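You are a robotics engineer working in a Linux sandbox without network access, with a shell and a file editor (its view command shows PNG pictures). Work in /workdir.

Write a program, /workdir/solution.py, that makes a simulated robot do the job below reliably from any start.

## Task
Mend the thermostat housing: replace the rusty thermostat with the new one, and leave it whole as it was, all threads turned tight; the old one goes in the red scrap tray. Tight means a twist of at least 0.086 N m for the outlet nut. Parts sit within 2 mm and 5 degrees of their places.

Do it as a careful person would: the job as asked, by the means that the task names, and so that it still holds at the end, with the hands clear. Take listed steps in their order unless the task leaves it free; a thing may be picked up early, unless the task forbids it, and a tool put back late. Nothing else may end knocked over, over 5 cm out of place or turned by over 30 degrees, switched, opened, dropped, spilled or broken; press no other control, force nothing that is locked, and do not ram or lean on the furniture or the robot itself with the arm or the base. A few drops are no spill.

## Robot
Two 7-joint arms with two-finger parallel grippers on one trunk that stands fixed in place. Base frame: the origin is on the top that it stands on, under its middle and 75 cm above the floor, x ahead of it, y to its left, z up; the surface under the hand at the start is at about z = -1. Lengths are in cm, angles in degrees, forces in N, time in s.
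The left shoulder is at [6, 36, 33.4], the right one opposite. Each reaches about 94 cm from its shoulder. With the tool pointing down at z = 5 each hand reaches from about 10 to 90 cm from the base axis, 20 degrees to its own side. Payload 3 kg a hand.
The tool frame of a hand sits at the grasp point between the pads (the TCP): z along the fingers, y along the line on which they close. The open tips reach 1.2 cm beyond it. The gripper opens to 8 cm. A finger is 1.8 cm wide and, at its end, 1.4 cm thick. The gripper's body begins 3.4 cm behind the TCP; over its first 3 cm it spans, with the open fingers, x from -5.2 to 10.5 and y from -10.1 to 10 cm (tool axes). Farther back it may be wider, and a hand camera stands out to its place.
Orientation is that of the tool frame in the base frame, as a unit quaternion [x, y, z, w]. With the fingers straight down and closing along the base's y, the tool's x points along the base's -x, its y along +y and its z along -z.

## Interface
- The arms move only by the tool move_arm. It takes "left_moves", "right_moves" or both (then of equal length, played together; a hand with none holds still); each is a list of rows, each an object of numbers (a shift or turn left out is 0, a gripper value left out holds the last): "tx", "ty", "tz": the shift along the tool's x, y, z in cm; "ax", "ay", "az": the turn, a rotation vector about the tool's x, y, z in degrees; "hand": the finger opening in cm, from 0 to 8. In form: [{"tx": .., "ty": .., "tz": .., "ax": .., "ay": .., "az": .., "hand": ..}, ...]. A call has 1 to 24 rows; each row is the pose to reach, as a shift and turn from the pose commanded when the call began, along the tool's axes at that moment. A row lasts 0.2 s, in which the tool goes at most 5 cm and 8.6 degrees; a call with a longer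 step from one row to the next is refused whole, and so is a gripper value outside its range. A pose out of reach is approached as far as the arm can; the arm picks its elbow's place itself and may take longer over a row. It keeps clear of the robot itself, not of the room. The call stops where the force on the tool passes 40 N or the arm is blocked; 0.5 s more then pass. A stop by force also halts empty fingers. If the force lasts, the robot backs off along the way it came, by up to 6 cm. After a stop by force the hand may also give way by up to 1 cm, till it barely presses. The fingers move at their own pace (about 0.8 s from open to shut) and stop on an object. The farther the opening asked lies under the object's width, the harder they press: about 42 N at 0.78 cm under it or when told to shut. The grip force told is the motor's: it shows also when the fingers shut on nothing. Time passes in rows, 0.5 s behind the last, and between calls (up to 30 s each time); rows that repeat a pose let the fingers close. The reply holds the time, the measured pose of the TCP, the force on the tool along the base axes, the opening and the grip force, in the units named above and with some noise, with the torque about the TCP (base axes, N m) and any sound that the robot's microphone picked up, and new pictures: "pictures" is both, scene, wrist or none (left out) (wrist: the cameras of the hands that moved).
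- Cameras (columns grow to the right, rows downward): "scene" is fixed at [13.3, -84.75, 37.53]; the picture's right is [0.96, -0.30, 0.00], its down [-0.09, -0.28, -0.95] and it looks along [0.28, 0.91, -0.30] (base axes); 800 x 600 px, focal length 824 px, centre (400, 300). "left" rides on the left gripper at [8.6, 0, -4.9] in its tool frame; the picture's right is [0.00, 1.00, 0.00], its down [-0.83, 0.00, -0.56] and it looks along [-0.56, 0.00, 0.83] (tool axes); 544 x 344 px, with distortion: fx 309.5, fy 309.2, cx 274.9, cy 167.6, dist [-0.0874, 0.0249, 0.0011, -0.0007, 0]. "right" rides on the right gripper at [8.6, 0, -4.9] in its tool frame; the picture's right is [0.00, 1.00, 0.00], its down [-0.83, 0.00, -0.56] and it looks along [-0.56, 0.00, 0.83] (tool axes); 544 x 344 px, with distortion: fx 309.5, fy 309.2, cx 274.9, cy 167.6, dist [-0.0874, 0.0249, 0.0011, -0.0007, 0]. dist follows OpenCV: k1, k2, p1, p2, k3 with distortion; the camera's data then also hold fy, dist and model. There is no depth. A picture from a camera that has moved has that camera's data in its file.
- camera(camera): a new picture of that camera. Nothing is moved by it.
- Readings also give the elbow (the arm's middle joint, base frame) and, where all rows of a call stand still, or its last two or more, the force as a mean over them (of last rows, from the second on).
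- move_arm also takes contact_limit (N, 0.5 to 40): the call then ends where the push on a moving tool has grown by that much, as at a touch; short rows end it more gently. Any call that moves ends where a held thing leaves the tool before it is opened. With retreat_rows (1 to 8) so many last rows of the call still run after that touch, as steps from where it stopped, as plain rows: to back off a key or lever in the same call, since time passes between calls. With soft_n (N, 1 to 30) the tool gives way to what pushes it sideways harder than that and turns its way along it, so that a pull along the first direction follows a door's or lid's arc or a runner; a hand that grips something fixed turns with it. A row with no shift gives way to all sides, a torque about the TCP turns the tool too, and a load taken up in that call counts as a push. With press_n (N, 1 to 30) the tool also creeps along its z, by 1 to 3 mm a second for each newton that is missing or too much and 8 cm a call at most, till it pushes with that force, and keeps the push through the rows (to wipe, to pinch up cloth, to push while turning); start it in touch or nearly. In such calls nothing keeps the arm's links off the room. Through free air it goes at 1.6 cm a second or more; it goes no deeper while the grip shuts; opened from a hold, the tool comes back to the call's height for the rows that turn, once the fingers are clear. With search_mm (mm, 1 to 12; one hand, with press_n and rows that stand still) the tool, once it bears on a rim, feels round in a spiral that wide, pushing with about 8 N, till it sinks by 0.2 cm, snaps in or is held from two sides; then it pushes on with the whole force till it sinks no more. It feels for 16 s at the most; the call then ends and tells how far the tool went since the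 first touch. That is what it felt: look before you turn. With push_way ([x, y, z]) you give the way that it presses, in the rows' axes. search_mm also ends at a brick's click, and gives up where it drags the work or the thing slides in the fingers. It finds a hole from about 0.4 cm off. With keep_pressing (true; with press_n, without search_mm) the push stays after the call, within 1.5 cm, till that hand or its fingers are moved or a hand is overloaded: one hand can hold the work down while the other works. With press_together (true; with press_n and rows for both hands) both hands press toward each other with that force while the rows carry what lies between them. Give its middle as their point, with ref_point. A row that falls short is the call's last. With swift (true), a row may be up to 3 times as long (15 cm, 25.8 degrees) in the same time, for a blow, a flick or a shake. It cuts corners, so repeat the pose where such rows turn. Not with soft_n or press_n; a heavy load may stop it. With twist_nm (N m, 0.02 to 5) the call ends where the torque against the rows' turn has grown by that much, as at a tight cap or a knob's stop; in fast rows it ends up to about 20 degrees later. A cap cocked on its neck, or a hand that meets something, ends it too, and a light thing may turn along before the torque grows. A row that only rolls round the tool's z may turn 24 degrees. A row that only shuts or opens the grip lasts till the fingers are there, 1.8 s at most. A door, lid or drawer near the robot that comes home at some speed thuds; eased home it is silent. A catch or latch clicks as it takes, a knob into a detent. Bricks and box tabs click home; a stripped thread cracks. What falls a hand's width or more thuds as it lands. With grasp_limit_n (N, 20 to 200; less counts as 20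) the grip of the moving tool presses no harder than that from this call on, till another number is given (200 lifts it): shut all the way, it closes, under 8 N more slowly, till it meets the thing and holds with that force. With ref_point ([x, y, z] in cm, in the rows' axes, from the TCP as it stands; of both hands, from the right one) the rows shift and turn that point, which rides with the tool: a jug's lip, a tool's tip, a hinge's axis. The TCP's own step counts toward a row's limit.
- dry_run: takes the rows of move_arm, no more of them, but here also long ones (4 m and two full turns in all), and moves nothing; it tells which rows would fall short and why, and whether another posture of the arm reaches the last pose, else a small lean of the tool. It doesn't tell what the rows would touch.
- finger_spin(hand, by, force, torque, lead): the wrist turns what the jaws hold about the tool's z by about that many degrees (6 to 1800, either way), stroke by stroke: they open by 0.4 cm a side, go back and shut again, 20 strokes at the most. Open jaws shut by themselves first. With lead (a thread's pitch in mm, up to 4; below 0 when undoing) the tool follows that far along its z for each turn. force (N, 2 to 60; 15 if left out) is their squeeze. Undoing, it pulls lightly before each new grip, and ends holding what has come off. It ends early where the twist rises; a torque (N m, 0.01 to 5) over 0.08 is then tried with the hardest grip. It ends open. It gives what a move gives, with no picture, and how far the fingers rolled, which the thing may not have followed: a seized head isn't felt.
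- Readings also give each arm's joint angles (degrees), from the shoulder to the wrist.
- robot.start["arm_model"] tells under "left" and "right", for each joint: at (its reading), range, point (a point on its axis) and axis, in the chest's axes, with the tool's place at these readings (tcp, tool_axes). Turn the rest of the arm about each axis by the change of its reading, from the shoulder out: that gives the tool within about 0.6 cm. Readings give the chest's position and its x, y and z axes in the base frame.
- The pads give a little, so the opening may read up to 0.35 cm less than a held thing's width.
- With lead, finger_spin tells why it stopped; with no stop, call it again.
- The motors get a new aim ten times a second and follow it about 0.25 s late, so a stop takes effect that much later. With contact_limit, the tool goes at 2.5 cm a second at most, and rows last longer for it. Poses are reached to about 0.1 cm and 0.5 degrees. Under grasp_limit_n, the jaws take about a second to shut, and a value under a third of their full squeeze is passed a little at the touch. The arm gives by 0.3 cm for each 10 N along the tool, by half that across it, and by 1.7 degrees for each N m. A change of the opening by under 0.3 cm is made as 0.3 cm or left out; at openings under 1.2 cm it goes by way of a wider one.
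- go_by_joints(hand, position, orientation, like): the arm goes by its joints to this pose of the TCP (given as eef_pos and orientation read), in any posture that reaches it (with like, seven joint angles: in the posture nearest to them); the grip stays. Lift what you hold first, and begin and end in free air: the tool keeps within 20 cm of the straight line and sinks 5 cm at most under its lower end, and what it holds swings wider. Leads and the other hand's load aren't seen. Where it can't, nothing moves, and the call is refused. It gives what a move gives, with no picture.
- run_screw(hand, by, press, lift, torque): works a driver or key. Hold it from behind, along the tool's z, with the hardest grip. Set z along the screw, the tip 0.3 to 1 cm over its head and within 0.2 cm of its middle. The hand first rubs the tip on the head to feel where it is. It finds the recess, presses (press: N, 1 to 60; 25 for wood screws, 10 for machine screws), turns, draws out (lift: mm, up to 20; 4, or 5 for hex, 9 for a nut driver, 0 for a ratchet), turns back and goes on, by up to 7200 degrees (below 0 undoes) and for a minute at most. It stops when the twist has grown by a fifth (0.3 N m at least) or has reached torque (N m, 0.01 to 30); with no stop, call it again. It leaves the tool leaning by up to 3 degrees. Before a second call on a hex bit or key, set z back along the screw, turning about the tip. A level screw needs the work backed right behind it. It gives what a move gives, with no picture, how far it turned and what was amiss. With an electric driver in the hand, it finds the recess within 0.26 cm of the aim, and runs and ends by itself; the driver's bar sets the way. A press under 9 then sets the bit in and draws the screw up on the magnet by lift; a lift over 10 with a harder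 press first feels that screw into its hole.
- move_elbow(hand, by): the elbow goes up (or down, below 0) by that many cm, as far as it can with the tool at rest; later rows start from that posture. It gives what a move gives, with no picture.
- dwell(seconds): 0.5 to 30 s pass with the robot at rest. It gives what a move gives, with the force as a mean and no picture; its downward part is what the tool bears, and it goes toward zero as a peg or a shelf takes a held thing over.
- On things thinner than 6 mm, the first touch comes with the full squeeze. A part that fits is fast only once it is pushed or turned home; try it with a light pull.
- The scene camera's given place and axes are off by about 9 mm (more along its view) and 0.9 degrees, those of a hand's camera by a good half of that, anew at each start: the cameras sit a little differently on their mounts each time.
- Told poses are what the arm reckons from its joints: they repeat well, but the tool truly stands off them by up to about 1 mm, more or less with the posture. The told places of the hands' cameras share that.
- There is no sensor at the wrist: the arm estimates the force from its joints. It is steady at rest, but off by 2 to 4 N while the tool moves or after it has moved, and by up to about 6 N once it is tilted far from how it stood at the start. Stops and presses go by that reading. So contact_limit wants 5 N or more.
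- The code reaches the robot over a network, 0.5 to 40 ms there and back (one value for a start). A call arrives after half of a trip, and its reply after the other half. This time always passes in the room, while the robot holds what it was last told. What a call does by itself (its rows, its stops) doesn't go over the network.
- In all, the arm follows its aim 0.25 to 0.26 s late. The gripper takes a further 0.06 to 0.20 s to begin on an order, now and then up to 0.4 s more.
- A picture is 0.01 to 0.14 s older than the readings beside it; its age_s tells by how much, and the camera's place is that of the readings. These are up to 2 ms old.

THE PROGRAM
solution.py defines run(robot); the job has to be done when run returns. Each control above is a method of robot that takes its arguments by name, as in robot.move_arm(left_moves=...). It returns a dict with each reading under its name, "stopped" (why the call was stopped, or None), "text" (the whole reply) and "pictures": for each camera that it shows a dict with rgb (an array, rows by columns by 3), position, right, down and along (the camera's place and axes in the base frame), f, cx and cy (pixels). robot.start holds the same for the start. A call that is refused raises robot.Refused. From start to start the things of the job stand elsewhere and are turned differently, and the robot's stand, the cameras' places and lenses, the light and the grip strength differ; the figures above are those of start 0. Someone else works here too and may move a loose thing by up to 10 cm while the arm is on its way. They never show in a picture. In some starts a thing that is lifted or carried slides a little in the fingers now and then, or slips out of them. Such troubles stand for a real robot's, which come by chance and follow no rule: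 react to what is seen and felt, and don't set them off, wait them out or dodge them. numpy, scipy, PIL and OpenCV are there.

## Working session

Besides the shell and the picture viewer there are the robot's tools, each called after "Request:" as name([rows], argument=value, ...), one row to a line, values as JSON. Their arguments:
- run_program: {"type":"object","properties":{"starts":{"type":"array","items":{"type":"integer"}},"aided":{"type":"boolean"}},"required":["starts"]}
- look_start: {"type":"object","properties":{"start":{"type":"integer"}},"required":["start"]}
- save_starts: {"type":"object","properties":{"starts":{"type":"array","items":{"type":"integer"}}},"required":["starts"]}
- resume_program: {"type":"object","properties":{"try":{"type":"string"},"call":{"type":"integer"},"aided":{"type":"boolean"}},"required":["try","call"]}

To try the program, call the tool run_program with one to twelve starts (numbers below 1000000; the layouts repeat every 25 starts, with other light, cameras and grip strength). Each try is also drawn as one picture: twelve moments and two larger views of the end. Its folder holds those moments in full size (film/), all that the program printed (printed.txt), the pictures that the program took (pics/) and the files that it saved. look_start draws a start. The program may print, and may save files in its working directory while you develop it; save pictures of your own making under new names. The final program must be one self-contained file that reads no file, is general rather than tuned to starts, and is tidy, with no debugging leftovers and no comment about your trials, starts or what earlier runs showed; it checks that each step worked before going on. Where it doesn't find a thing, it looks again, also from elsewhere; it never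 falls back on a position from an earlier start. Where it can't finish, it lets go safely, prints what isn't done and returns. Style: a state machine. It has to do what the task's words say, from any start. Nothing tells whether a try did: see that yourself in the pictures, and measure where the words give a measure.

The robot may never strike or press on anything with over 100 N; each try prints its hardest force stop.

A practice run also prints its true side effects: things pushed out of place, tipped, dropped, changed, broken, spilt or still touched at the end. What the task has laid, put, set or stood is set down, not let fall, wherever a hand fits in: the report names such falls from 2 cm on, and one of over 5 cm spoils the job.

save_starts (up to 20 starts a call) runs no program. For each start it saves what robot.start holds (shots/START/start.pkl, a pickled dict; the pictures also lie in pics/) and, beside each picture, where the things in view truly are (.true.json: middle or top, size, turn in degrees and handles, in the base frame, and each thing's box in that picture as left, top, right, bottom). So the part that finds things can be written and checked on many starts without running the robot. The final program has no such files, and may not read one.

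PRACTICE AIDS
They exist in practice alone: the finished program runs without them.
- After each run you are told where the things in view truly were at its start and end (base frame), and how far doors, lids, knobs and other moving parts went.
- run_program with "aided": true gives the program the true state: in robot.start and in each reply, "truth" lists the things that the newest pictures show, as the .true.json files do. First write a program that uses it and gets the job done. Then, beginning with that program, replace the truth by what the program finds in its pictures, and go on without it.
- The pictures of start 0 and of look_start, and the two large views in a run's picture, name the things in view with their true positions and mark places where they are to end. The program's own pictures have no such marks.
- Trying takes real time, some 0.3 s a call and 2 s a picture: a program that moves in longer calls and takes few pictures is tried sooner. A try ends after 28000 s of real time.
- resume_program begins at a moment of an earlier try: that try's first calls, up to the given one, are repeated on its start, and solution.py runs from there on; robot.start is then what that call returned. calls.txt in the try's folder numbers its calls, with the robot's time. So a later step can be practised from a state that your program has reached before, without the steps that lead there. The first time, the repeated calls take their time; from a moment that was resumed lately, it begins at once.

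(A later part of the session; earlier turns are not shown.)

```bash
cd /workdir && cat src/a_head.py src/b_kin.py src/c_arm.py
```

```text
"""Replace the rusty thermostat of a thermostat housing.

Lengths are in cm and angles in degrees. A tool pose is (x, y, z, yaw, tilt): the fingers point down at tilt 0,
the hand camera looks along the yaw, and the tilt is about the line on which the fingers close.
"""
from collections import Counter, namedtuple
from contextlib import suppress
from enum import Enum, auto
from functools import cache
from itertools import product

import cv2
import numpy as np
from scipy import ndimage
from scipy.spatial import ConvexHull
from scipy.spatial.transform import Rotation


# ---------------------------------------------------------------- the robot's shape

SIDES = {'left': 1.0, 'right': -1.0}
SHOULDER = (6.0, 36.0)
LINKS = [(0, 33.4, 0), (0, 0, -90), (0, 31.6, 90), (8.25, 0, 90), (-8.25, 38.4, -90), (0, 0, 90), (8.8, 20.7, 90)]
JOINT_SIGN = np.array([1, 1, 1, -1, 1, -1, 1.0])
JOINT_ZERO = np.array([0, 0, 0, 0, 0, 180, 180.0])
JOINT_LOW = np.array([-164, -99, -164, 6, -164, -33, -209.0])
JOINT_HIGH = np.array([164, 99, 164, 174, 164, 179, 119.0])
# Capsules as (link, one end, other end, radius); link 7 is the tool frame.
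ARM_CAPSULES = [
    (0, (-10, 0, 0), (-2, 0, 1), 9.5), (0, (0, 0, 6), (0, 0, 20), 6.8),
    (1, (0, -1, -10), (0, -5, 0), 6.0), (1, (0, -7, 0), (0, 7, 0), 6.0),
    (2, (0, 0, 5), (0, -10, 1), 6.0), (2, (0, -12, 0), (0, -22, 0), 6.0),
    (3, (1, 0, -7), (8.25, 4, 0), 5.6), (4, (0, 0, -5.5), (0, 0, 5.5), 5.5), (4, (0, 0, 4), (-8.25, 8, 0), 5.6),
    (5, (0, 0, -28), (0, 0, -21), 5.6), (5, (0, 3, -18), (0, 5, -16), 4.5), (5, (0, 8, -13), (0, 9, -5), 3.2),
    (5, (0, 8, 0), (0, 0, 0), 4.8), (6, (4, 0, 0), (8.8, 0, 0), 4.8), (6, (8.8, 4, 0), (8.8, -6, 0), 4.6),
    (7, (3, 0, -12.5), (6, 0, -12.5), 3.0), (7, (0, -7.7, -9.2), (0, 7.7, -9.2), 3.0),
    (7, (0, -8, -5.6), (0, 8, -5.6), 2.3), (7, (8.7, 0, -5.3), (8.7, 0, -5.3), 2.0)]
MAST_CAPSULES = [((0, 0, 1), (0, 0, 5), 5.0), ((-8, 0, 10), (4.3, 0, 10), 2.8), ((0, 0, 11), (-14, 0, 80), 1.8)]
ARMS_APART = 1.2


def heading(angle):
    """The level unit vector(s) at this angle from the base's x."""
    angle = np.radians(angle)
    return np.stack([np.cos(angle), np.sin(angle)], -1)


def bearing(vector):
    return np.degrees(np.arctan2(vector[..., 1], vector[..., 0]))


def wrap(angle, period=360.0):
    return (angle + period / 2) % period - period / 2


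def turn_z(angle):
    c, s = heading(angle)
    return np.array([[c, -s, 0], [s, c, 0], [0, 0, 1.0]])


def tool_axes(pose):
    """Rotation matrices of tool poses."""
    pose = np.asarray(pose, float)
    yaw, tilt = np.radians(pose[..., 3]), np.radians(pose[..., 4])
    c, s, ct, st = np.cos(yaw), np.sin(yaw), np.cos(tilt), np.sin(tilt)
    return np.stack([np.stack([-c * ct, -s * ct, st], -1), np.stack([-s, c, 0 * c], -1),
                     np.stack([-c * st, -s * st, -ct], -1)], -1)


def pose_of(frame):
    """The tool pose nearest to a frame."""
    return np.array([*frame[:3, 3], bearing(frame[:, 1]) - 90, np.degrees(np.arctan2(frame[2, 0], -frame[2, 2]))])


def link_frames(joints, side):
    """Frames of the links 0 to 7 for any batch of joint angles. The left arm is the right one's mirror image."""
    angles = np.radians(np.asarray(joints) * JOINT_SIGN + JOINT_ZERO)
    frame = np.zeros(angles.shape[:-1] + (4, 4)) + np.diag([1, -SIDES[side], 1, 1])
    frame[..., :2, 3] = SHOULDER[0], SIDES[side] * SHOULDER[1]
    frames = [frame]
    for i, (a, d, twist) in enumerate(LINKS):
        c, s = np.cos(angles[..., i]), np.sin(angles[..., i])
        ct, st = heading(twist)
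        step = np.zeros_like(frame)
        step[..., :3, 0] = np.stack([c, s * ct, s * st], -1)
        step[..., :3, 1] = np.stack([-s, c * ct, c * st], -1)
        step[..., :3, 2] = 0, -st, ct
        step[..., :, 3] = a, -st * d, ct * d, 1
        frame = frame @ step
        frames.append(frame)
    frames[-1] = frames[-1] * [1, -SIDES[side], 1, 1]
    return np.stack(frames, -3)


def roll_out(joints, paths, side):
    """Joint angles along each of a batch of tool paths, and how far the tool falls short on them."""
    joints = np.tile(np.asarray(joints, float), (len(paths), 1))
    wanted = tool_axes(paths)
    track, short = [], []
    for k in range(paths.shape[1]):
        for attempt in range(3):
            frames = link_frames(joints, side)
            tool = frames[:, 7]
            turn = 0.5 * np.cross(tool[:, :3, :3], wanted[:, k], axis=1).sum(2)
            error = np.concatenate([(paths[:, k, :3] - tool[:, :3, 3]) / 30, turn], 1)
            if attempt == 2:
                break
            axes = frames[:, 1:, :3, 2] * (-SIDES[side] * JOINT_SIGN)[:, None]
            levers = np.cross(axes, tool[:, None, :3, 3] - frames[:, 1:, :3, 3]) / 30
            columns = np.concatenate([levers, axes], 2)
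            gram = columns.transpose(0, 2, 1) @ columns + 1e-3 * np.eye(6)
            step = np.degrees(columns @ np.linalg.solve(gram, error[..., None]))[..., 0]
            joints = np.clip(joints + np.clip(step, -25, 25), JOINT_LOW, JOINT_HIGH)
        track.append(joints)
        short.append(30 * np.linalg.norm(error, axis=1))
    return np.stack(track, 1), np.stack(short, 1)


def capsule_balls(capsules):
    """Rows of (link, x, y, z, radius) that fill the capsules."""
    balls = []
    for link, a, b, radius in capsules:
        count = 1 + int(np.ceil(np.linalg.norm(np.subtract(a, b)) / (1.3 * radius)))
        balls += [(link, *point, radius) for point in np.linspace(a, b, count)]
    return np.array(balls)


ARM_BALLS = capsule_balls([c for c in ARM_CAPSULES if c[0] >= 3])


def ball_centres(frames, balls=ARM_BALLS):
    own = frames[..., balls[:, 0].astype(int), :3, :]
    return np.einsum('...nij,nj->...ni', own[..., :3], balls[:, 1:4]) + own[..., 3]


def placed_capsules(joints, side, last_link=7):
    frames = link_frames(joints, side)
    return [(frames[link, :3] @ (*a, 1), frames[link, :3] @ (*b, 1), radius)
            for link, a, b, radius in ARM_CAPSULES if link <= last_link]


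def capsule_distance(points, capsules):
    """Distance from each point to the nearest of the capsules."""
    nearest = np.full(points.shape[:-1], np.inf)
    for a, b, radius in capsules:
        along, offset = np.subtract(b, a), points - a
        share = np.clip(offset @ along / (along @ along + 1e-9), 0, 1)
        offset = offset - share[..., None] * along
        nearest = np.minimum(nearest, np.sqrt(np.einsum('...i,...i', offset, offset)) - radius)
    return nearest


def self_clearance(track, side, other_joints):
    """How far an arm stays from the mast, the other arm and its own column."""
    other = 'left' if side == 'right' else 'right'
    frames = link_frames(track, side)
    centres = ball_centres(frames)
    gaps = np.minimum(capsule_distance(centres, MAST_CAPSULES),
                      capsule_distance(centres, placed_capsules(other_joints, other)) - ARMS_APART) - ARM_BALLS[:, 4]
    outer = ARM_BALLS[:, 0] >= 6
    own = capsule_distance(centres[..., outer, :], placed_capsules(np.zeros(7), side, 0))
    shoulder = frames[..., 1, :3, :]
    local = np.einsum('...ij,...ni->...nj', shoulder[..., :3], centres[..., outer, :] - shoulder[..., None, :, 3])
    own = np.minimum(own, capsule_distance(local, [c[1:] for c in ARM_CAPSULES if c[0] == 1]))
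    return np.minimum(gaps.min(-1), (own - ARM_BALLS[outer, 4]).min(-1)), centres


# ---------------------------------------------------------------- driving one arm

class Trouble(Exception):
    """A step did not work."""


class OutOfReach(Trouble):
    """No hand gets to where a step needs it."""


def raised(pose, by):
    return np.add(pose, (0, 0, by, 0, 0))


def turned(pose, by):
    return np.add(pose, (0, 0, 0, by, 0))


def subdivide(path, step, turn):
    """The poses after the first one along a path, no more than step and turn apart."""
    poses = []
    for a, b in zip(path[:-1], path[1:]):
        change = np.subtract(b, a)
        count = max(np.linalg.norm(change[:3]) / step, np.linalg.norm(change[3:]) / turn)
        poses += list(np.linspace(a, b, 1 + max(1, int(np.ceil(count - 1e-6))))[1:])
    return poses


class Arm:
    """One arm: its newest readings and the pose it was last told to take."""

    def __init__(self, robot, side):
        self.robot, self.side, self.sign = robot, side, SIDES[side]
        self.mount, self.calibrated, self.table_colour = np.zeros(6), False, None
        self.read(robot.start)
        self.adopt()

    def read(self, reply):
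        self.reply = reply
        self.position = np.array(reply[self.side + '_eef_pos'])
        self.axes = Rotation.from_quat(reply[self.side + '_orientation']).as_matrix()
        self.frame = np.vstack([np.column_stack([self.axes, self.position]), (0, 0, 0, 1)])
        self.joints = np.array(reply[self.side + '_joint angles'])
        self.gap = reply[self.side + '_finger_gap']
        self.force = np.array(reply[self.side + '_wrist_force'])
        self.twist = reply[self.side + '_ft_torque'][2]
        return reply['stopped']

    def stands_at(self, pose, distance, angle):
        miss = Rotation.from_matrix(self.axes.T @ tool_axes(pose)).magnitude()
        return np.linalg.norm(self.position - pose[:3]) < distance and np.degrees(miss) < angle

    def adopt(self):
        """Go on from where the tool stands."""
        self.aim = self.position, self.axes
        self.pose = pose_of(self.frame)

    def rows(self, poses):
        position, axes = self.aim
        rows, before = [], np.zeros(3)
        for pose in poses:
            turn = Rotation.from_matrix(axes.T @ tool_axes(pose)).as_rotvec(degrees=True)
            long_way = turn * (1 - 360 / max(np.linalg.norm(turn), 1e-9))
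            before = min(turn, long_way, key=lambda option: np.linalg.norm(option - before))
            values = [*(axes.T @ (pose[:3] - position)), *before]
            rows.append(dict(zip(('tx', 'ty', 'tz', 'ax', 'ay', 'az'), (round(float(v), 4) for v in values))))
        return rows

    def play(self, poses, openings=None, **options):
        """Go through the poses, a row each. Returns why the arm stopped, or None."""
        for first in range(0, len(poses), 24):
            part = np.array(poses[first:first + 24])
            rows = self.rows(part)
            for row, opening in zip(rows, (openings or [])[first:]):
                row['hand'] = float(opening)
            stopped = self.read(self.robot.move_arm(**{self.side + '_moves': rows}, **options))
            if not stopped and not self.stands_at(part[-1], 1.5, 4.0):
                stopped = 'fell short'
            if stopped:
                self.adopt()
                return stopped
            self.pose = part[-1]
            self.aim = self.pose[:3], tool_axes(self.pose)
        return None

    def go(self, *path, opening=None, step=4.0, turn=7.5, **options):
        """Go along a path by so many cm and degrees a row. Returns why the arm stopped, or None."""
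        path = np.array([self.pose, *path])
        path[1:, 3] -= 360 * np.round((path[1, 3] - path[0, 3]) / 360)
        poses = subdivide(path, step, turn)
        return self.play(poses, None if opening is None else [opening] * len(poses), **options)

    def move(self, *path, **options):
        """Go along a path on which nothing is expected to stop the tool."""
        stopped = self.go(*path, **options)
        if stopped:
            raise Trouble(f'the {self.side} arm stopped: {stopped}')

    def settle(self, pose, tolerance):
        """Go to a pose in free air and take out what the tool misses it by."""
        self.move(pose, step=1.0)
        for _ in range(8):
            miss = self.position - pose[:3]
            if np.linalg.norm(miss * (1, 1, 0.4)) < tolerance and self.stands_at(pose, 1.0, 0.6):
                break
            self.aim = self.aim[0] + 0.6 * miss, self.aim[1] if self.stands_at(pose, 1.0, 0.6) else self.axes
            self.move(pose)

    def jaws(self, opening, limit=200):
        self.move(self.pose, opening=opening, grasp_limit_n=limit)
        return self.gap

    def is_held_back(self):
        """Whether what the jaws grip resists a light pull upward."""
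        pose, bearing_down = self.pose, self.force[2]
        self.move(raised(pose, 0.35), step=0.12)
        pull = bearing_down - self.force[2]
        self.move(pose, step=0.12)
        return pull > 3.5

    def reaches(self, path):
        try:
            reply = self.robot.dry_run(**{self.side + '_moves': self.rows(path)})
        except self.robot.Refused:
            return False
        return 'fall short' not in reply['text']

    def take_posture(self, joints):
        """Go to these joint angles through free air."""
        tool = link_frames(joints, self.side)[7]
        stopped = self.read(self.robot.go_by_joints(
            hand=self.side, position=tool[:3, 3].tolist(), like=[float(angle) for angle in joints],
            orientation=Rotation.from_matrix(tool[:3, :3]).as_quat().tolist()))
        self.adopt()
        if stopped:
            raise Trouble(f'the {self.side} arm stopped: {stopped}')
```

```bash
cd /workdir && cat src/h_hand.py
```

```text
# ---------------------------------------------------------------- handling things

TIGHT_TWIST, WRENCH_SQUEEZE = 0.086, 26
# Where a part that does not go in is tried next, in steps of the play of its fit.
PECKS = np.vstack([np.zeros((2, 2)), heading(np.arange(6) * 60), 1.8 * heading(np.arange(10) * 36)])


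def swept(pose, sweep):
    """The task of taking a pose and turning by the sweep to both sides."""
    return [pose, turned(pose, -sweep), turned(pose, sweep)] if sweep else [pose]


def grasp_pose(part, frame, yaw, tilt=0.0):
    """The pose that grasps a part which stands in this frame."""
    height = frame[2, 3] + part.grip.tips + abs(heading(tilt)) @ (1.2, 0.9)
    return np.array([*frame[:2, 3], height, bearing(frame[:, 0]) + yaw, tilt])


def spin_nut(arm, flats, pitch=PITCH):
    """Turn the nut between the open jaws by so many flats (above 0: undo), in strokes of 30 degrees to each side."""
    poses, openings, middle, way = [], [], arm.pose, np.sign(flats)
    for _ in range(abs(flats)):
        poses += [turned(middle, way * angle) for angle in (10, -10, -30)]
        for angle in (-30, -10, 10, 30, 30):
            poses.append(turned(raised(middle, way * pitch * (angle + 30) / 360), way * angle))
        openings += [NUT_SLACK] * 3 + [NUT_PINCH] * 4 + [NUT_SLACK]
        middle = raised(middle, way * pitch / 6)
    stopped = arm.play(poses + [turned(middle, way * 15), middle], openings, grasp_limit_n=200)
    if stopped:
        raise Trouble(f'the nut cannot be turned: {stopped}')


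def wrench_nut(arm, first, last):
    """One firm stroke between two angles that also holds the housing down. Returns the twist if the nut sticks fast.

    A nut that sticks pries the jaws apart, so their squeeze limits the twist. That is read as its drop when they open.
    """
    middle, twist = arm.pose, 0.0
    arm.move(turned(middle, first), opening=NUT_SLACK, turn=20)
    narrowest = arm.jaws(0, WRENCH_SQUEEZE)
    if narrowest < NUT_PINCH:
        raise Trouble('there is no nut between the jaws')
    arm.move(raised(arm.pose, -0.6), step=0.3)
    for pose in subdivide([arm.pose, turned(arm.pose, last - first)], 1, 15):
        arm.move(pose)
        narrowest = min(narrowest, arm.gap)
        if last < first and arm.gap > narrowest + 0.05:
            twist = arm.twist
            arm.jaws(NUT_SLACK)
            twist -= arm.twist
            break
    else:
        arm.move(raised(arm.pose, 0.6), step=0.3)
        arm.jaws(NUT_SLACK)
    arm.move(raised(middle, PITCH * (last - first) / 360 * (not twist)))
    return twist


class Fitter(Bench):
    """Picks things up and puts them down."""

    def look(self, arm=None):
        picture = super().look(arm)
        if self.held:
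            self.check_hold(picture)
        return picture

    def check_hold(self, picture):
        """See that the part is still in the jaws, and whether it has slid there."""
        arm, part = self.arm, self.held
        if arm.gap < part.grip.width - 0.35:
            self.let_go(frame_at((*part.place[:2], self.table)))
            raise Trouble(f'the {part.name} has slipped out of the fingers')
        expected, wide = part.frame, part.radius > 2
        freedom = 0.3 * wide, 0.1 * wide, 0.3, wide, 8 * wide, 3 * wide
        share = align([picture], part, self.things, freedom, arm.pose[3], reaches=(16, 10, 6, 4, 3, 2))
        if share > 0.55 and np.linalg.norm(carried(part.frame - expected, part.corners), axis=1).max() > 0.12:
            self.hold = np.linalg.inv(arm.frame) @ part.frame
        part.frame = arm.frame @ self.hold

    def reach(self, part, grips, sweep=0, extra=lambda arm: 0.0):
        """Put the open jaws round a part, in the easiest of the grips (yaw, tilt). Returns which one that is."""
        host = self.host(part)
        above = part.corners[:, 2].max() - part.grip.tips + 0.5
        for _ in range(5):
            tasks = [swept(grasp_pose(part, self.frame(part), *grip), sweep) for grip in grips]
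            index = self.approach(tasks, part.grip.opening, host, extra)
            if not self.arm.calibrated:
                self.calibrate(host)
            elif self.find(host):
                self.arm.move(raised(grasp_pose(part, self.frame(part), *grips[index]), above), step=1.5)
                if self.find(host):
                    pose = grasp_pose(part, self.frame(part), *grips[index])
                    self.arm.settle(raised(pose, above), 0.08)
                    self.arm.move(pose, step=0.4, contact_limit=14)
                    self.arm.settle(pose, 0.06)
                    return index
        raise Trouble(f'the {part.name} does not stay in one place')

    def grasp(self, part):
        """Shut the jaws on a part, which draws it to their middle, and see where along the pads it lies."""
        arm, host = self.arm, self.host(part)
        if abs(arm.jaws(0) - part.grip.width) > 0.25:
            raise Trouble(f'the jaws missed the {part.name}')
        part.frame = self.frame(part)
        if host is part:
            self.things.remove(part)
        else:
            host.bear({other: frame for other, frame in host.parts.items() if other is not part})
        turn = (arm.pose[3] - part.yaw) * part.alike_all_round
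        hold = np.linalg.inv(arm.frame) @ part.frame @ frame_at(0, turn - wrap(turn, part.period))
        hold[1, 3] = 0
        part.frame = arm.frame @ hold
        if align([self.look()], part, self.things, (0.2, 0, 0, 0, 0, 0), arm.pose[3]) > 0.7:
            hold = np.linalg.inv(arm.frame) @ part.frame
        self.held, self.hold = part, hold

    def let_go(self, frame, host=None):
        """The held part now stands in a frame, by itself or relative to a host."""
        part, self.held = self.held, None
        if host:
            host.bear({**host.parts, part: frame})
        else:
            part.frame = frame
            self.things.append(part)

    def lift(self, height):
        self.arm.move(raised(self.arm.pose, height), step=0.6)
        self.look()

    def carrying_pose(self, frame):
        """The tool pose that brings the held part into a frame."""
        return pose_of(frame @ np.linalg.inv(self.hold))

    def fetch(self, part, goals=(), host=None, clearance=1.0, sweep=0.0, upright=False):
        """Pick a part up, if possible in a grip that also gets it to one of the goal frames on a host.

        Returns whether it does. Upright: the tool may not be tilted at the goal.
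        """
        tilts = [0, -15, 15, 30, 42] if self.host(part) is part else [0]
        grips = np.array(list(product(part.grip.yaws, tilts)))
        kinds, kind_of = np.unique(grips * (not part.alike_all_round, 1), axis=0, return_inverse=True)

        @cache
        def onward(arm):
            costs = HOPELESS * upright * (kinds[:, 1] != 0)
            if goals:
                tasks = np.array([swept(grasp_pose(part, goal, *kind), sweep) for goal in goals for kind in kinds])
                costs += self.rate(arm, tasks, spare=host)[0].reshape(len(goals), -1).min(0)
            return np.minimum(costs, 2 * AWKWARD)[kind_of.ravel()]

        index = self.reach(part, grips, extra=lambda arm: onward(arm) + abs(grips[:, 1]) / 5)
        self.grasp(part)
        self.lift(clearance)
        return onward(self.arm)[index] < 2 * AWKWARD

    def hover(self, host, seats, height, sweep=0.0):
        """Bring the held part to a height over one of the seats on a host, best the first. Returns that seat."""
        for _ in range(4):
            tasks = [swept(self.carrying_pose(host.frame @ seat), sweep) for seat in seats]
            seat = seats[self.approach(tasks, None, host, lambda arm: 4.0 * (np.arange(len(seats)) > 0))]
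            if self.find(host):
                self.arm.move(raised(self.carrying_pose(host.frame @ seat), height), step=1.0)
                if self.find(host):
                    return seat
        raise Trouble(f'the {host.name} does not stay in one place')

    def sinks_to(self, pose):
        """Lower the held part a little beyond a pose. Returns whether nothing held it up before that."""
        self.arm.go(raised(pose, -0.12), step=0.1)
        return self.arm.position[2] < pose[2] + 0.18

    def lower(self, frame):
        """Lower the held part the last bit, till it stands in a frame."""
        if not any(self.sinks_to(self.carrying_pose(frame)) for _ in range(2)):
            if self.arm.position[2] > self.carrying_pose(frame)[2] + 0.5:
                raise Trouble(f'the {self.held.name} does not come down')

    def release(self, frame, host=None):
        arm, opening = self.arm, self.held.grip.opening
        self.let_go(frame, host)
        arm.move(raised(arm.pose, 0.1))
        arm.jaws(opening)
        arm.move(raised(arm.pose, 3.5), step=1.0)

    def set_down(self, frames):
        """Stand the held part on the table, in the easiest of the frames."""
        part = self.held
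        frame = frames[self.approach([[self.carrying_pose(frame)] for frame in frames], part.grip.opening)]
        self.check_bare(frame[:3, 3], self.look())
        self.arm.move(raised(self.carrying_pose(frame), 0.6), step=1.0, contact_limit=14)
        self.look()
        self.lower(frame)
        self.release(frame)
        self.find(part)

    def check_bare(self, place, picture):
        """See that nothing unknown stands where the held part is to go."""
        for thing in self.things:
            picture.hide_thing(thing)
        picture.clear = cv2.erode(picture.clear, np.ones((15, 15)))
        cells = self.cells()
        taken = (plan_view([picture], cells, ['table'])[0] < 0.05) & self.bare
        if np.sum(taken & (np.linalg.norm(cells - place, axis=2) < self.held.radius + 2)) > self.held.radius:
            self.bare &= ~taken
            raise Trouble(f'something stands where the {self.held.name} was to go')

    def park(self):
        """Stand the held part on a free piece of the table."""
        places = self.free_places(self.held, 1.0 + 2.0 / self.held.radius, (self.arm.position + HUB) / 2, 24)
        self.set_down([frame_at(place, self.held.yaw + yaw) for place in places for yaw in range(0, 360, 60)])

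    def insert(self, host, seats, depth, play, sweep=0.0):
        """Push the held part home into one of the seats on a host. Returns that seat."""
        seat = self.hover(host, seats, depth + 0.4, sweep)
        for peck in PECKS:
            pose = self.carrying_pose(host.frame @ seat) + (*play * peck, 0, 0, 0)
            self.arm.settle(raised(pose, depth + 0.15), play / 3)
            if all(self.sinks_to(raised(pose, height)) for height in (depth - 0.5, 0) if height >= 0):
                self.look()
                return seat
            self.arm.move(raised(pose, depth + 0.4), step=0.4)
            if not self.find(host):
                break
        raise Trouble(f'the {self.held.name} does not go into its place')

    def sits(self, part, picture):
        """Whether a picture shows a part where it belongs on its host."""
        host = self.host(part)
        if not self.sees(host, picture):
            return False
        part.frame = seat = self.frame(part)
        hiding = [Thing(other.name, other.solids, self.frame(other)) for other in host.parts if other is not part]
        share = align([picture], part, hiding, (0.3, 0.3, 0.3, 4, 4, 4))
        off = np.linalg.norm(carried(part.frame - seat, part.corners.mean(0)))
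        return share > 0.4 and off < 0.2 and part.lean < 3.5

    def screw(self, nut, flats):
        """Run the nut between the open jaws up (above 0) or down its stud, and see that its host keeps still."""
        host = self.host(nut)
        for count in np.diff(np.linspace(0, flats, 2 + abs(flats) // 12).round().astype(int)):
            host.bear({**host.parts, nut: host.parts[nut] @ frame_at((0, 0, count * PITCH / 6))})
            before = host.frame
            spin_nut(self.arm, count)
            if not self.sees(host, self.look()) or angle_between(before, host.frame) > 8:
                raise Trouble(f'the {host.name} turns along with a nut')

    def free_hand(self):
        """Put down what the hand holds, or let go of what it touches, and lift it clear."""
        if self.held:
            self.park()
        else:
            self.arm.jaws(min(self.arm.gap + 0.7, 8))
            self.arm.move(raised(self.arm.pose, 4), step=1.0)
```

```bash
cd /workdir && cat src/i_job.py; cat dev/log.py
```

```text
# ---------------------------------------------------------------- the job

class State(Enum):
    SURVEY = auto()
    CALIBRATE = auto()
    UNDO_NUT = auto()
    REMOVE_OUTLET = auto()
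    SCRAP_OLD = auto()
    FIT_NEW = auto()
    FIT_OUTLET = auto()
    FIT_NUT = auto()
    TIGHTEN_NUT = auto()
    PUT_BACK = auto()
    INSPECT = auto()
    RECOVER = auto()
    GIVE_UP = auto()
    DONE = auto()


# Rounds of views for the left hand; the right hand takes their mirror images.
SURVEY_VIEWS = [[(36, 30, 42, -60, 0), (36, 30, 42, -120, 0), (36, 30, 42, -180, 0)],
                [(36, 24, 42, -155, -22), (36, 24, 42, -30, -22)],
                [(32, 40, 42, 0, 0), (32, 40, 42, 40, -15)]]
NECK_GRIP, BODY_GRIP = Grip(8.8, 3.26, 5.0), Grip(4.3, 6.92, 8.0, (90, 270))
NUT_SWEEP, THREAD_START = 38, 8
UNSCREWED = frame_at((0, 0, THREAD_FLATS * PITCH / 6), THREAD_START)
PATIENCE = 6


class Job:
    """The state machine: each state's method does one step, checks it and returns the next state."""

    def __init__(self, robot):
        thermostat_grip = Grip(3.15, 1.97, 3.6)
        self.housing = Thing('housing', HOUSING, grip=NECK_GRIP)
        self.outlet = Thing('outlet', OUTLET, period=120, grip=Grip(3.6, 3.26, 5.0))
        self.nuts = [Thing('nut', NUT, period=60, grip=Grip(0.3, 1.27, 2.2, range(0, 360, 60))) for _ in STUDS]
        self.old = Thing('rusty thermostat', thermostat_solids('brown', 'brown'), period=ROUND, grip=thermostat_grip)
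        self.new = Thing('new thermostat', thermostat_solids('grey', 'rubber'), period=ROUND, grip=thermostat_grip)
        self.tray = Thing('scrap tray', TRAY, period=180)
        self.leaflet = Thing('leaflet', LEAFLET)
        self.seats = {nut: frame_at((*stud, NUT_SEAT), bearing(-stud)) for nut, stud in zip(self.nuts, STUDS)}
        self.seats[self.outlet] = frame_at((0, 0, OUTLET_SEAT))
        self.seats[self.old] = frame_at((0, 0, THERMOSTAT_SEAT))
        self.housing.bear(dict(self.seats))
        self.bench = Fitter(robot, [self.housing, self.tray, self.leaflet, self.new])
        self.home, self.twists = None, {}
        self.interrupted, self.failures = None, Counter()

    def survey(self):
        """Find the housing, the tray, the leaflet and the new thermostat."""
        bench, pictures, missing = self.bench, [], list(self.bench.things)
        for views in SURVEY_VIEWS:
            for arm in bench.arms:
                arm.move([*arm.pose[:2], 42, *arm.pose[3:]], opening=8)
                for view in views:
                    arm.move(np.multiply(view, (1, arm.sign, 1, arm.sign, 1)))
                    pictures.append(bench.look(arm))
                seat_camera([picture for picture in pictures if picture.arm is arm])
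            for thing in list(missing):
                frames = [frame_at((18, 0, bench.table), yaw) for yaw in range(0, thing.period, 10)]
                found = [other for other in bench.things if other not in missing]
                if spot(pictures, thing, frames, (40, 60), found, count=16, rise=0.3) > 0.22:
                    missing.remove(thing)
            if not missing:
                bench.set_table(self.housing.place[2])
                bench.map_table(pictures)
                return State.CALIBRATE
        raise Trouble('not found: ' + ', '.join(thing.name for thing in missing))

    def calibrate(self):
        """Begin with the arm that stands farther from the housing."""
        bench = self.bench
        bench.take_up(max(bench.arms, key=lambda arm: -arm.sign * self.housing.place[1]))
        bench.calibrate(self.housing)
        bench.set_table(self.housing.place[2])
        return State.UNDO_NUT

    def nut_costs(self, frames):
        """What it costs the working arm to turn the hardest nut, with the housing in each of the frames."""
        tasks = [swept(grasp_pose(nut, frame @ self.seats[nut], yaw), NUT_SWEEP)
                 for frame in frames for nut in self.nuts for yaw in (0, 180)]
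        return self.bench.rate(self.bench.arm, np.array(tasks), spare=self.housing)[0].reshape(-1, 3, 2).min(2).max(1)

    def make_room(self, grip):
        """Where the hand has too little room to turn the nuts, stand the housing in the open."""
        bench, housing = self.bench, self.housing
        here = self.nut_costs([housing.frame])[0]
        if here > AWKWARD / 2:
            places = bench.free_places(housing, 0.0, (housing.place + HUB) / 2, 24)
            moves = list(product(places, (0, -25, 25, -50, 50)))
            frames = [frame_at(place, housing.yaw + turn) for place, turn in moves]
            effort = [np.linalg.norm(place - housing.place) / 8 + abs(turn) / 40 for place, turn in moves]
            costs = self.nut_costs(frames) + effort
            if costs.min() < here - 2:
                self.move_housing(grip, frames[costs.argmin()])

    def move_housing(self, grip, goal):
        bench, housing = self.bench, self.housing
        housing.grip = grip
        bench.fetch(housing, [goal], housing)
        if self.home is None:
            self.home = frame_at((*housing.place[:2], bench.table), housing.yaw)
        bench.set_down([goal])

    def flats_up(self, nut):
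        """By how many flats a nut on its stud is undone."""
        return round((self.housing.parts[nut][2, 3] - NUT_SEAT) / PITCH * 6)

    def reach_nut(self, nut):
        self.bench.reach(nut, [(0, 0), (180, 0)], NUT_SWEEP, lambda arm: np.array([0, 4]))

    def undo_nut(self):
        """Take one nut off and stand it on the table."""
        bench, housing = self.bench, self.housing
        nut = next((nut for nut in self.nuts if nut in housing.parts), None)
        if not nut:
            return State.REMOVE_OUTLET
        self.make_room(NECK_GRIP)
        self.reach_nut(nut)
        arm = bench.arm
        if not self.flats_up(nut):
            wrench_nut(arm, 0, 30, squeeze=30)
        bench.screw(nut, THREAD_FLATS + 1 - self.flats_up(nut))
        for _ in range(24):
            middle = arm.pose
            arm.move(turned(middle, -30))
            arm.jaws(0)
            arm.move(turned(middle, THREAD_START))
            if not arm.is_held_back():
                break
            arm.move(turned(middle, 30))
            arm.jaws(NUT_SLACK)
            arm.move(raised(middle, PITCH / 6))
        else:
            raise Trouble('a nut does not come off')
        housing.bear({**housing.parts, nut: self.seats[nut] @ UNSCREWED})
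        bench.grasp(nut)
        bench.lift(1.0)
        bench.park()
        return State.UNDO_NUT

    def remove_outlet(self):
        """Draw the outlet off its studs and stand it on the table."""
        if self.outlet in self.housing.parts:
            self.bench.fetch(self.outlet, clearance=4.0)
            self.bench.park()
        return State.SCRAP_OLD

    def bring(self, part, host, seats, **options):
        """Take a part in a grip that gets it to one of the seats on a host, by way of the table if need be."""
        for _ in range(3):
            goals = [host.frame @ seat for seat in seats]
            if self.bench.fetch(part, goals, host, upright=host is self.housing, **options):
                return
            self.bench.park()
        raise Trouble(f'no grip gets the {part.name} to the {host.name}')

    def scrap_old(self):
        """Stand the rusty thermostat in the scrap tray."""
        bench, tray = self.bench, self.tray
        seats = [frame_at((x, 0, TRAY_FLOOR), yaw) for x in (0, -2, 2) for yaw in self.old.grip.yaws]
        self.bring(self.old, tray, seats, clearance=3.5)
        seat = bench.hover(tray, seats, 0.6)
        bench.lower(tray.frame @ seat)
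        bench.release(seat, tray)
        bench.sits(self.old, bench.look())
        return State.FIT_NEW

    def fit(self, part, seats, depth):
        bench = self.bench
        bench.release(bench.insert(self.housing, seats, depth, 0.14), self.housing)
        if not bench.sits(part, bench.look()):
            raise Trouble(f'the {part.name} does not sit right')

    def fit_new(self):
        """Seat the new thermostat."""
        seats = [frame_at((0, 0, THERMOSTAT_SEAT), yaw) for yaw in self.new.grip.yaws]
        self.bring(self.new, self.housing, seats)
        self.fit(self.new, seats, 0.45)
        return State.FIT_OUTLET

    def fit_outlet(self):
        """Slide the outlet back over the studs."""
        seats = [self.seats[self.outlet] @ frame_at(0, yaw) for yaw in STUD_ANGLES[:1 + 2 * self.failures[State.FIT_OUTLET]]]
        if self.outlet not in self.housing.parts:
            self.make_room(BODY_GRIP)
        self.bring(self.outlet, self.housing, seats)
        self.fit(self.outlet, seats, STUD_TOP - OUTLET_SEAT)
        return State.FIT_NUT

    def fit_nut(self):
        """Start one nut on its thread."""
        bench, housing = self.bench, self.housing
        nut = next((nut for nut in self.nuts if nut not in self.twists), None)
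        if not nut or nut in housing.parts:
            return State.TIGHTEN_NUT if nut else State.PUT_BACK
        seats = [self.seats[nut] @ UNSCREWED @ frame_at(0, yaw) for yaw in (0, 180)]
        self.bring(nut, housing, seats, sweep=NUT_SWEEP)
        bench.insert(housing, seats, 0.4, 0.09, NUT_SWEEP)
        arm = bench.arm
        middle = turned(raised(arm.pose, 0.1), -THREAD_START)
        arm.move(turned(middle, -30))
        if not arm.is_held_back():
            raise Trouble('a nut has not caught its thread')
        bench.let_go(seats[0] @ frame_at(0, -THREAD_START), housing)
        arm.jaws(NUT_SLACK)
        arm.move(middle)
        return State.TIGHTEN_NUT

    def tighten_nut(self):
        """Run the started nut down and turn it till the twist says that it is tight."""
        bench = self.bench
        nut = next(nut for nut in self.nuts if nut not in self.twists)
        if np.linalg.norm(bench.arm.position - grasp_pose(nut, bench.frame(nut), 0)[:3]) > 0.5:
            self.reach_nut(nut)
        bench.screw(nut, 3 - self.flats_up(nut))
        for _ in range(18):
            twist = wrench_nut(bench.arm, 30, -30, squeeze=22)
            if twist:
                self.twists[nut] = twist
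                self.housing.bear({**self.housing.parts, nut: self.seats[nut]})
                bench.arm.move(raised(bench.arm.pose, 3.5), step=1.0)
                bench.sits(nut, bench.look())
                return State.FIT_NUT
        raise Trouble('a nut does not get tight')

    def put_back(self):
        """Return the housing to where it was taken from."""
        if self.home is not None:
            self.move_housing(NECK_GRIP, self.home)
        return State.INSPECT

    def inspect(self):
        self.bench.withdraw()
        print('Done. Twists of the nuts:', ', '.join(f'{twist:.2f} N m' for twist in self.twists.values()))
        return State.DONE

    def recover(self):
        """Empty the hand, then take the interrupted step up again."""
        if not self.bench.arm or self.failures[self.interrupted] > PATIENCE:
            return State.GIVE_UP
        self.bench.free_hand()
        return self.interrupted

    def give_up(self):
        """Let go safely and tell what is left."""
        if self.bench.arm:
            with suppress(Trouble, self.bench.robot.Refused):
                self.bench.free_hand()
                self.bench.withdraw()
        left = [state.name.lower() for state in State if self.interrupted.value <= state.value <= State.INSPECT.value]
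        print('Not done:', ', '.join(left).replace('_', ' '))
        return State.DONE

    def work(self, state):
        while state is not State.DONE:
            try:
                state = getattr(self, state.name.lower())()
            except (Trouble, self.bench.robot.Refused) as trouble:
                print(f'{state.name}: {trouble}')
                if state is not State.RECOVER:
                    self.interrupted = state
                self.failures[self.interrupted] += 1
                state = State.RECOVER


def run(robot):
    Job(robot).work(State.SURVEY)


# ================================================================ development layer
import pickle, time, os, traceback, functools
cv2.setNumThreads(1)
np.set_printoptions(precision=2, suppress=True, linewidth=220)
RESUME = None
def PATCH(job): pass
class Proxy:
    def __init__(s, robot): s.r, s.start, s.Refused, s.n, s.clock, s.truth = robot, robot.start, robot.Refused, 0, 0, []
    def __getattr__(s, name):
        def call(**kw):
            s.n += 1
            rep = getattr(s.r, name)(**kw)
            s.clock = rep.get('clock', s.clock)
            if rep.get('truth'): s.truth = rep['truth']
            if name in ('move_arm', 'go_by_joints'):
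                ex = ' | '.join(l for l in rep['text'].split('\n') if not l.startswith(('clock', 'left', 'right', 'chest')))
                if rep['stopped'] or 'sound' in ex.lower() or 'hear' in ex.lower(): say('!!', name, ex[:300])
            if name == 'dry_run' and 'fall short' in rep['text']: say('dry:', rep['text'][:160].replace('\n', ' '))
            return rep
        return call
NUT_IN_JAWS = np.array([[-1, 0, 0, 0], [0, 1, 0, 0], [0, 0, -1, 1.5], [0, 0, 0, 1.0]])
P = None; DEPTH = 0; LOOKS = []
def say(*a): print(f'{P.n:4d} {P.clock:6.0f}', ' ' * DEPTH, *[round(float(x), 2) if isinstance(x, float) else x for x in a], flush=True)
NAMES = {'housing': 'thermostat housing', 'outlet': 'water outlet', 'nut': 'outlet nut', 'scrap tray': 'red scrap tray'}
def truth_of(thing, frame=None):
    frame = thing.frame if frame is None else frame
    T = [np.array([*t.get('centre', t.get('top')), t['yaw'], t.get('tilt', 0)]) for t in P.truth if t['name'] == NAMES.get(thing.name, thing.name)]
    if not T: return ''
    t = min(T, key=lambda t: np.linalg.norm(t[:3] - frame[:3, 3]))
    mid = {'housing': (-.63, -.43, 4.2), 'outlet': (1.25, 0, 3), 'nut': (0, 0, .55), 'scrap tray': (0, 0, 1.5), 'leaflet': (9.65, 0, 13.25)}.get(thing.name, (0, 0, 2.08))
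    return f'err {carried(frame, np.array(mid)) - t[:3]} {wrap(bearing(frame[:, 0]) - t[3] - 90, thing.period):.1f} tilt {t[4]:.0f}'
def trace(cls, name, after=None, before=None):
    f = getattr(cls, name) if cls else globals()[name]
    @functools.wraps(f)
    def g(*a, **k):
        global DEPTH
        if before: say(name, *before(*a, **k))
        DEPTH += 1
        try: r = f(*a, **k)
        except Trouble as e:
            if not getattr(e, 'told', 0): e.told = 1; say('TROUBLE in', name, e)
            raise
        finally: DEPTH -= 1
        if after:
            out = after(r, *a, **k)
            if out is not None: say(name, *out)
        return r
    if cls: setattr(cls, name, g)
    else: globals()[name] = g
LAST = {}
def _al(r, pics, thing, *a, **k): LAST['share'], LAST['frame'] = r, thing.frame
trace(None, 'align', _al)
trace(None, 'spot', lambda r, p, t, *a, **k: (t.name, r, t.place, t.yaw, t.lean, truth_of(t)))
trace(None, 'seat_camera', lambda r, p: (p[0].arm.side, p[0].arm.mount[:3]))
def _look(r, b, *a):
    LOOKS.append(dict(n=P.n, side=r.arm.side, frame=r.arm.frame, gap=r.arm.gap, mount=r.arm.mount, colour=r.arm.table_colour, truth=P.truth, joints=[x.joints for x in b.arms],
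                      things=[(t.name, t.frame, [(q.name, f) for q, f in t.parts.items()]) for t in b.around(None)], held=bool(b.held)))
trace(Bench, 'look', _look)
trace(Bench, 'sees', lambda r, b, t, p: (t.name, r, LAST['share'], t.place, t.yaw, truth_of(t)))
def _rate(r, b, arm, *a, **k): LAST.setdefault('cost', []).append(f'{arm.side[0]}{r[0].min():.0f}')
trace(Bench, 'rate', _rate)
trace(Bench, 'approach', lambda r, b, tasks, *a, **k: (b.arm.side, b.arm.pose, 'cost', *LAST.pop('cost'), 'q', b.arm.joints.round()))
trace(Bench, 'take_up', before=lambda b, arm: (arm.side,))
trace(Bench, 'calibrate', lambda r, b, t: (LAST['share'], b.arm.mount[:3], np.degrees(b.arm.mount[3:]), t.place, truth_of(t)))
trace(Arm, 'settle', lambda r, a, pose, tol: (a.position - pose[:3], wrap(pose_of(a.frame) - pose)[3:], 'F', a.force))
trace(Fitter, 'grasp', lambda r, b, part: (part.name, b.arm.gap, b.arm.reply[b.arm.side + '_grasp_force'], b.hold[:3, 3], 'F', b.arm.force))
def _hold(r, b, pic):
    f = np.linalg.inv(b.arm.frame) @ LAST['frame']
    return (b.held.name, LAST['share'], 'gap', b.arm.gap, 'fit', f[:3, 3], Rotation.from_matrix(f[:3, :3] @ LAST['hold'][:3, :3].T).as_rotvec(degrees=True).round(1), 'hold', LAST['hold'][:3, 3], 'SLID' if b.hold is not LAST['hold'] else '', truth_of(b.held))
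_ch = Fitter.check_hold
def _ch2(b, pic):
    LAST['hold'] = b.hold
    return _ch(b, pic)
Fitter.check_hold = _ch2
trace(Fitter, 'check_hold', _hold)
def _move(r, a, *path, **k):
    if k.get('step', 9) <= 0.2: return (a.position - a.pose[:3], 'F', a.force, a.gap)
trace(Arm, 'go', _move)
def _play(r, a, poses, openings=None, **k):
    if len(poses) == 1 and openings is None: LAST.setdefault('steps', []).append(f'{a.gap:.2f}/{a.twist:.2f}')
trace(Arm, 'play', _play)
trace(Arm, 'mean_twist', lambda r, a: LAST.setdefault('steps', []).append(f'[{r:.2f}]'))
trace(Fitter, 'sits', lambda r, b, part, pic: (part.name, r, LAST['share'], carried(part.frame - b.frame(part), part.corners.mean(0)), part.lean, truth_of(part, b.frame(part))))
def _pt(r, arm, a, b, squeeze):
    n = Thing('nut', NUT, arm.frame @ NUT_IN_JAWS, 60)
    return (b - a, r, *LAST.pop('steps', [])[-16:], truth_of(n), 'hyaw', [t['yaw'] for t in P.truth if 'housing' in t['name']])
_wr = wrench_nut
def wrench_nut(*a, **k):
    LAST.pop('steps', 0)
    return _wr(*a, **k)
trace(None, 'wrench_nut', _pt)
class Saver(pickle.Pickler):
    def persistent_id(s, o): return 'robot' if o is P else o.__name__ if isinstance(o, type) and globals().get(o.__name__) is o and o.__name__ != 'Counter' else None
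class Loader(pickle.Unpickler):
    def persistent_load(s, i): return P if i == 'robot' else globals()[i]
def _state(state):
    def before(job):
        with open(f'ck{P.n}.pkl', 'wb') as f: Saver(f).dump((job, state.name))
        pickle.dump(LOOKS, open('looks.pkl', 'wb'))
        return ('=========', f'cpu {time.process_time():.0f}')
    return before
for _s in State:
    if hasattr(Job, _s.name.lower()): trace(Job, _s.name.lower(), before=_state(_s))
_run = run
def run(robot):
    global P
    P = Proxy(robot)
    try:
        if RESUME:
            P.n = RESUME[1]
            job, name = Loader(open(f'/workdir/runs/{RESUME[0]}/ck{RESUME[1]}.pkl', 'rb')).load()
            PATCH(job)
            job.work(State[name])
        else: _run(P)
    except Exception: print(traceback.format_exc()[-1500:])
    pickle.dump(LOOKS, open('looks.pkl', 'wb'))
    say('END')
_print = print
def print(*a, flush=False):
    with open('log.txt', 'a') as f: _print(*a, file=f)
    if not flush: _print(*a)
```

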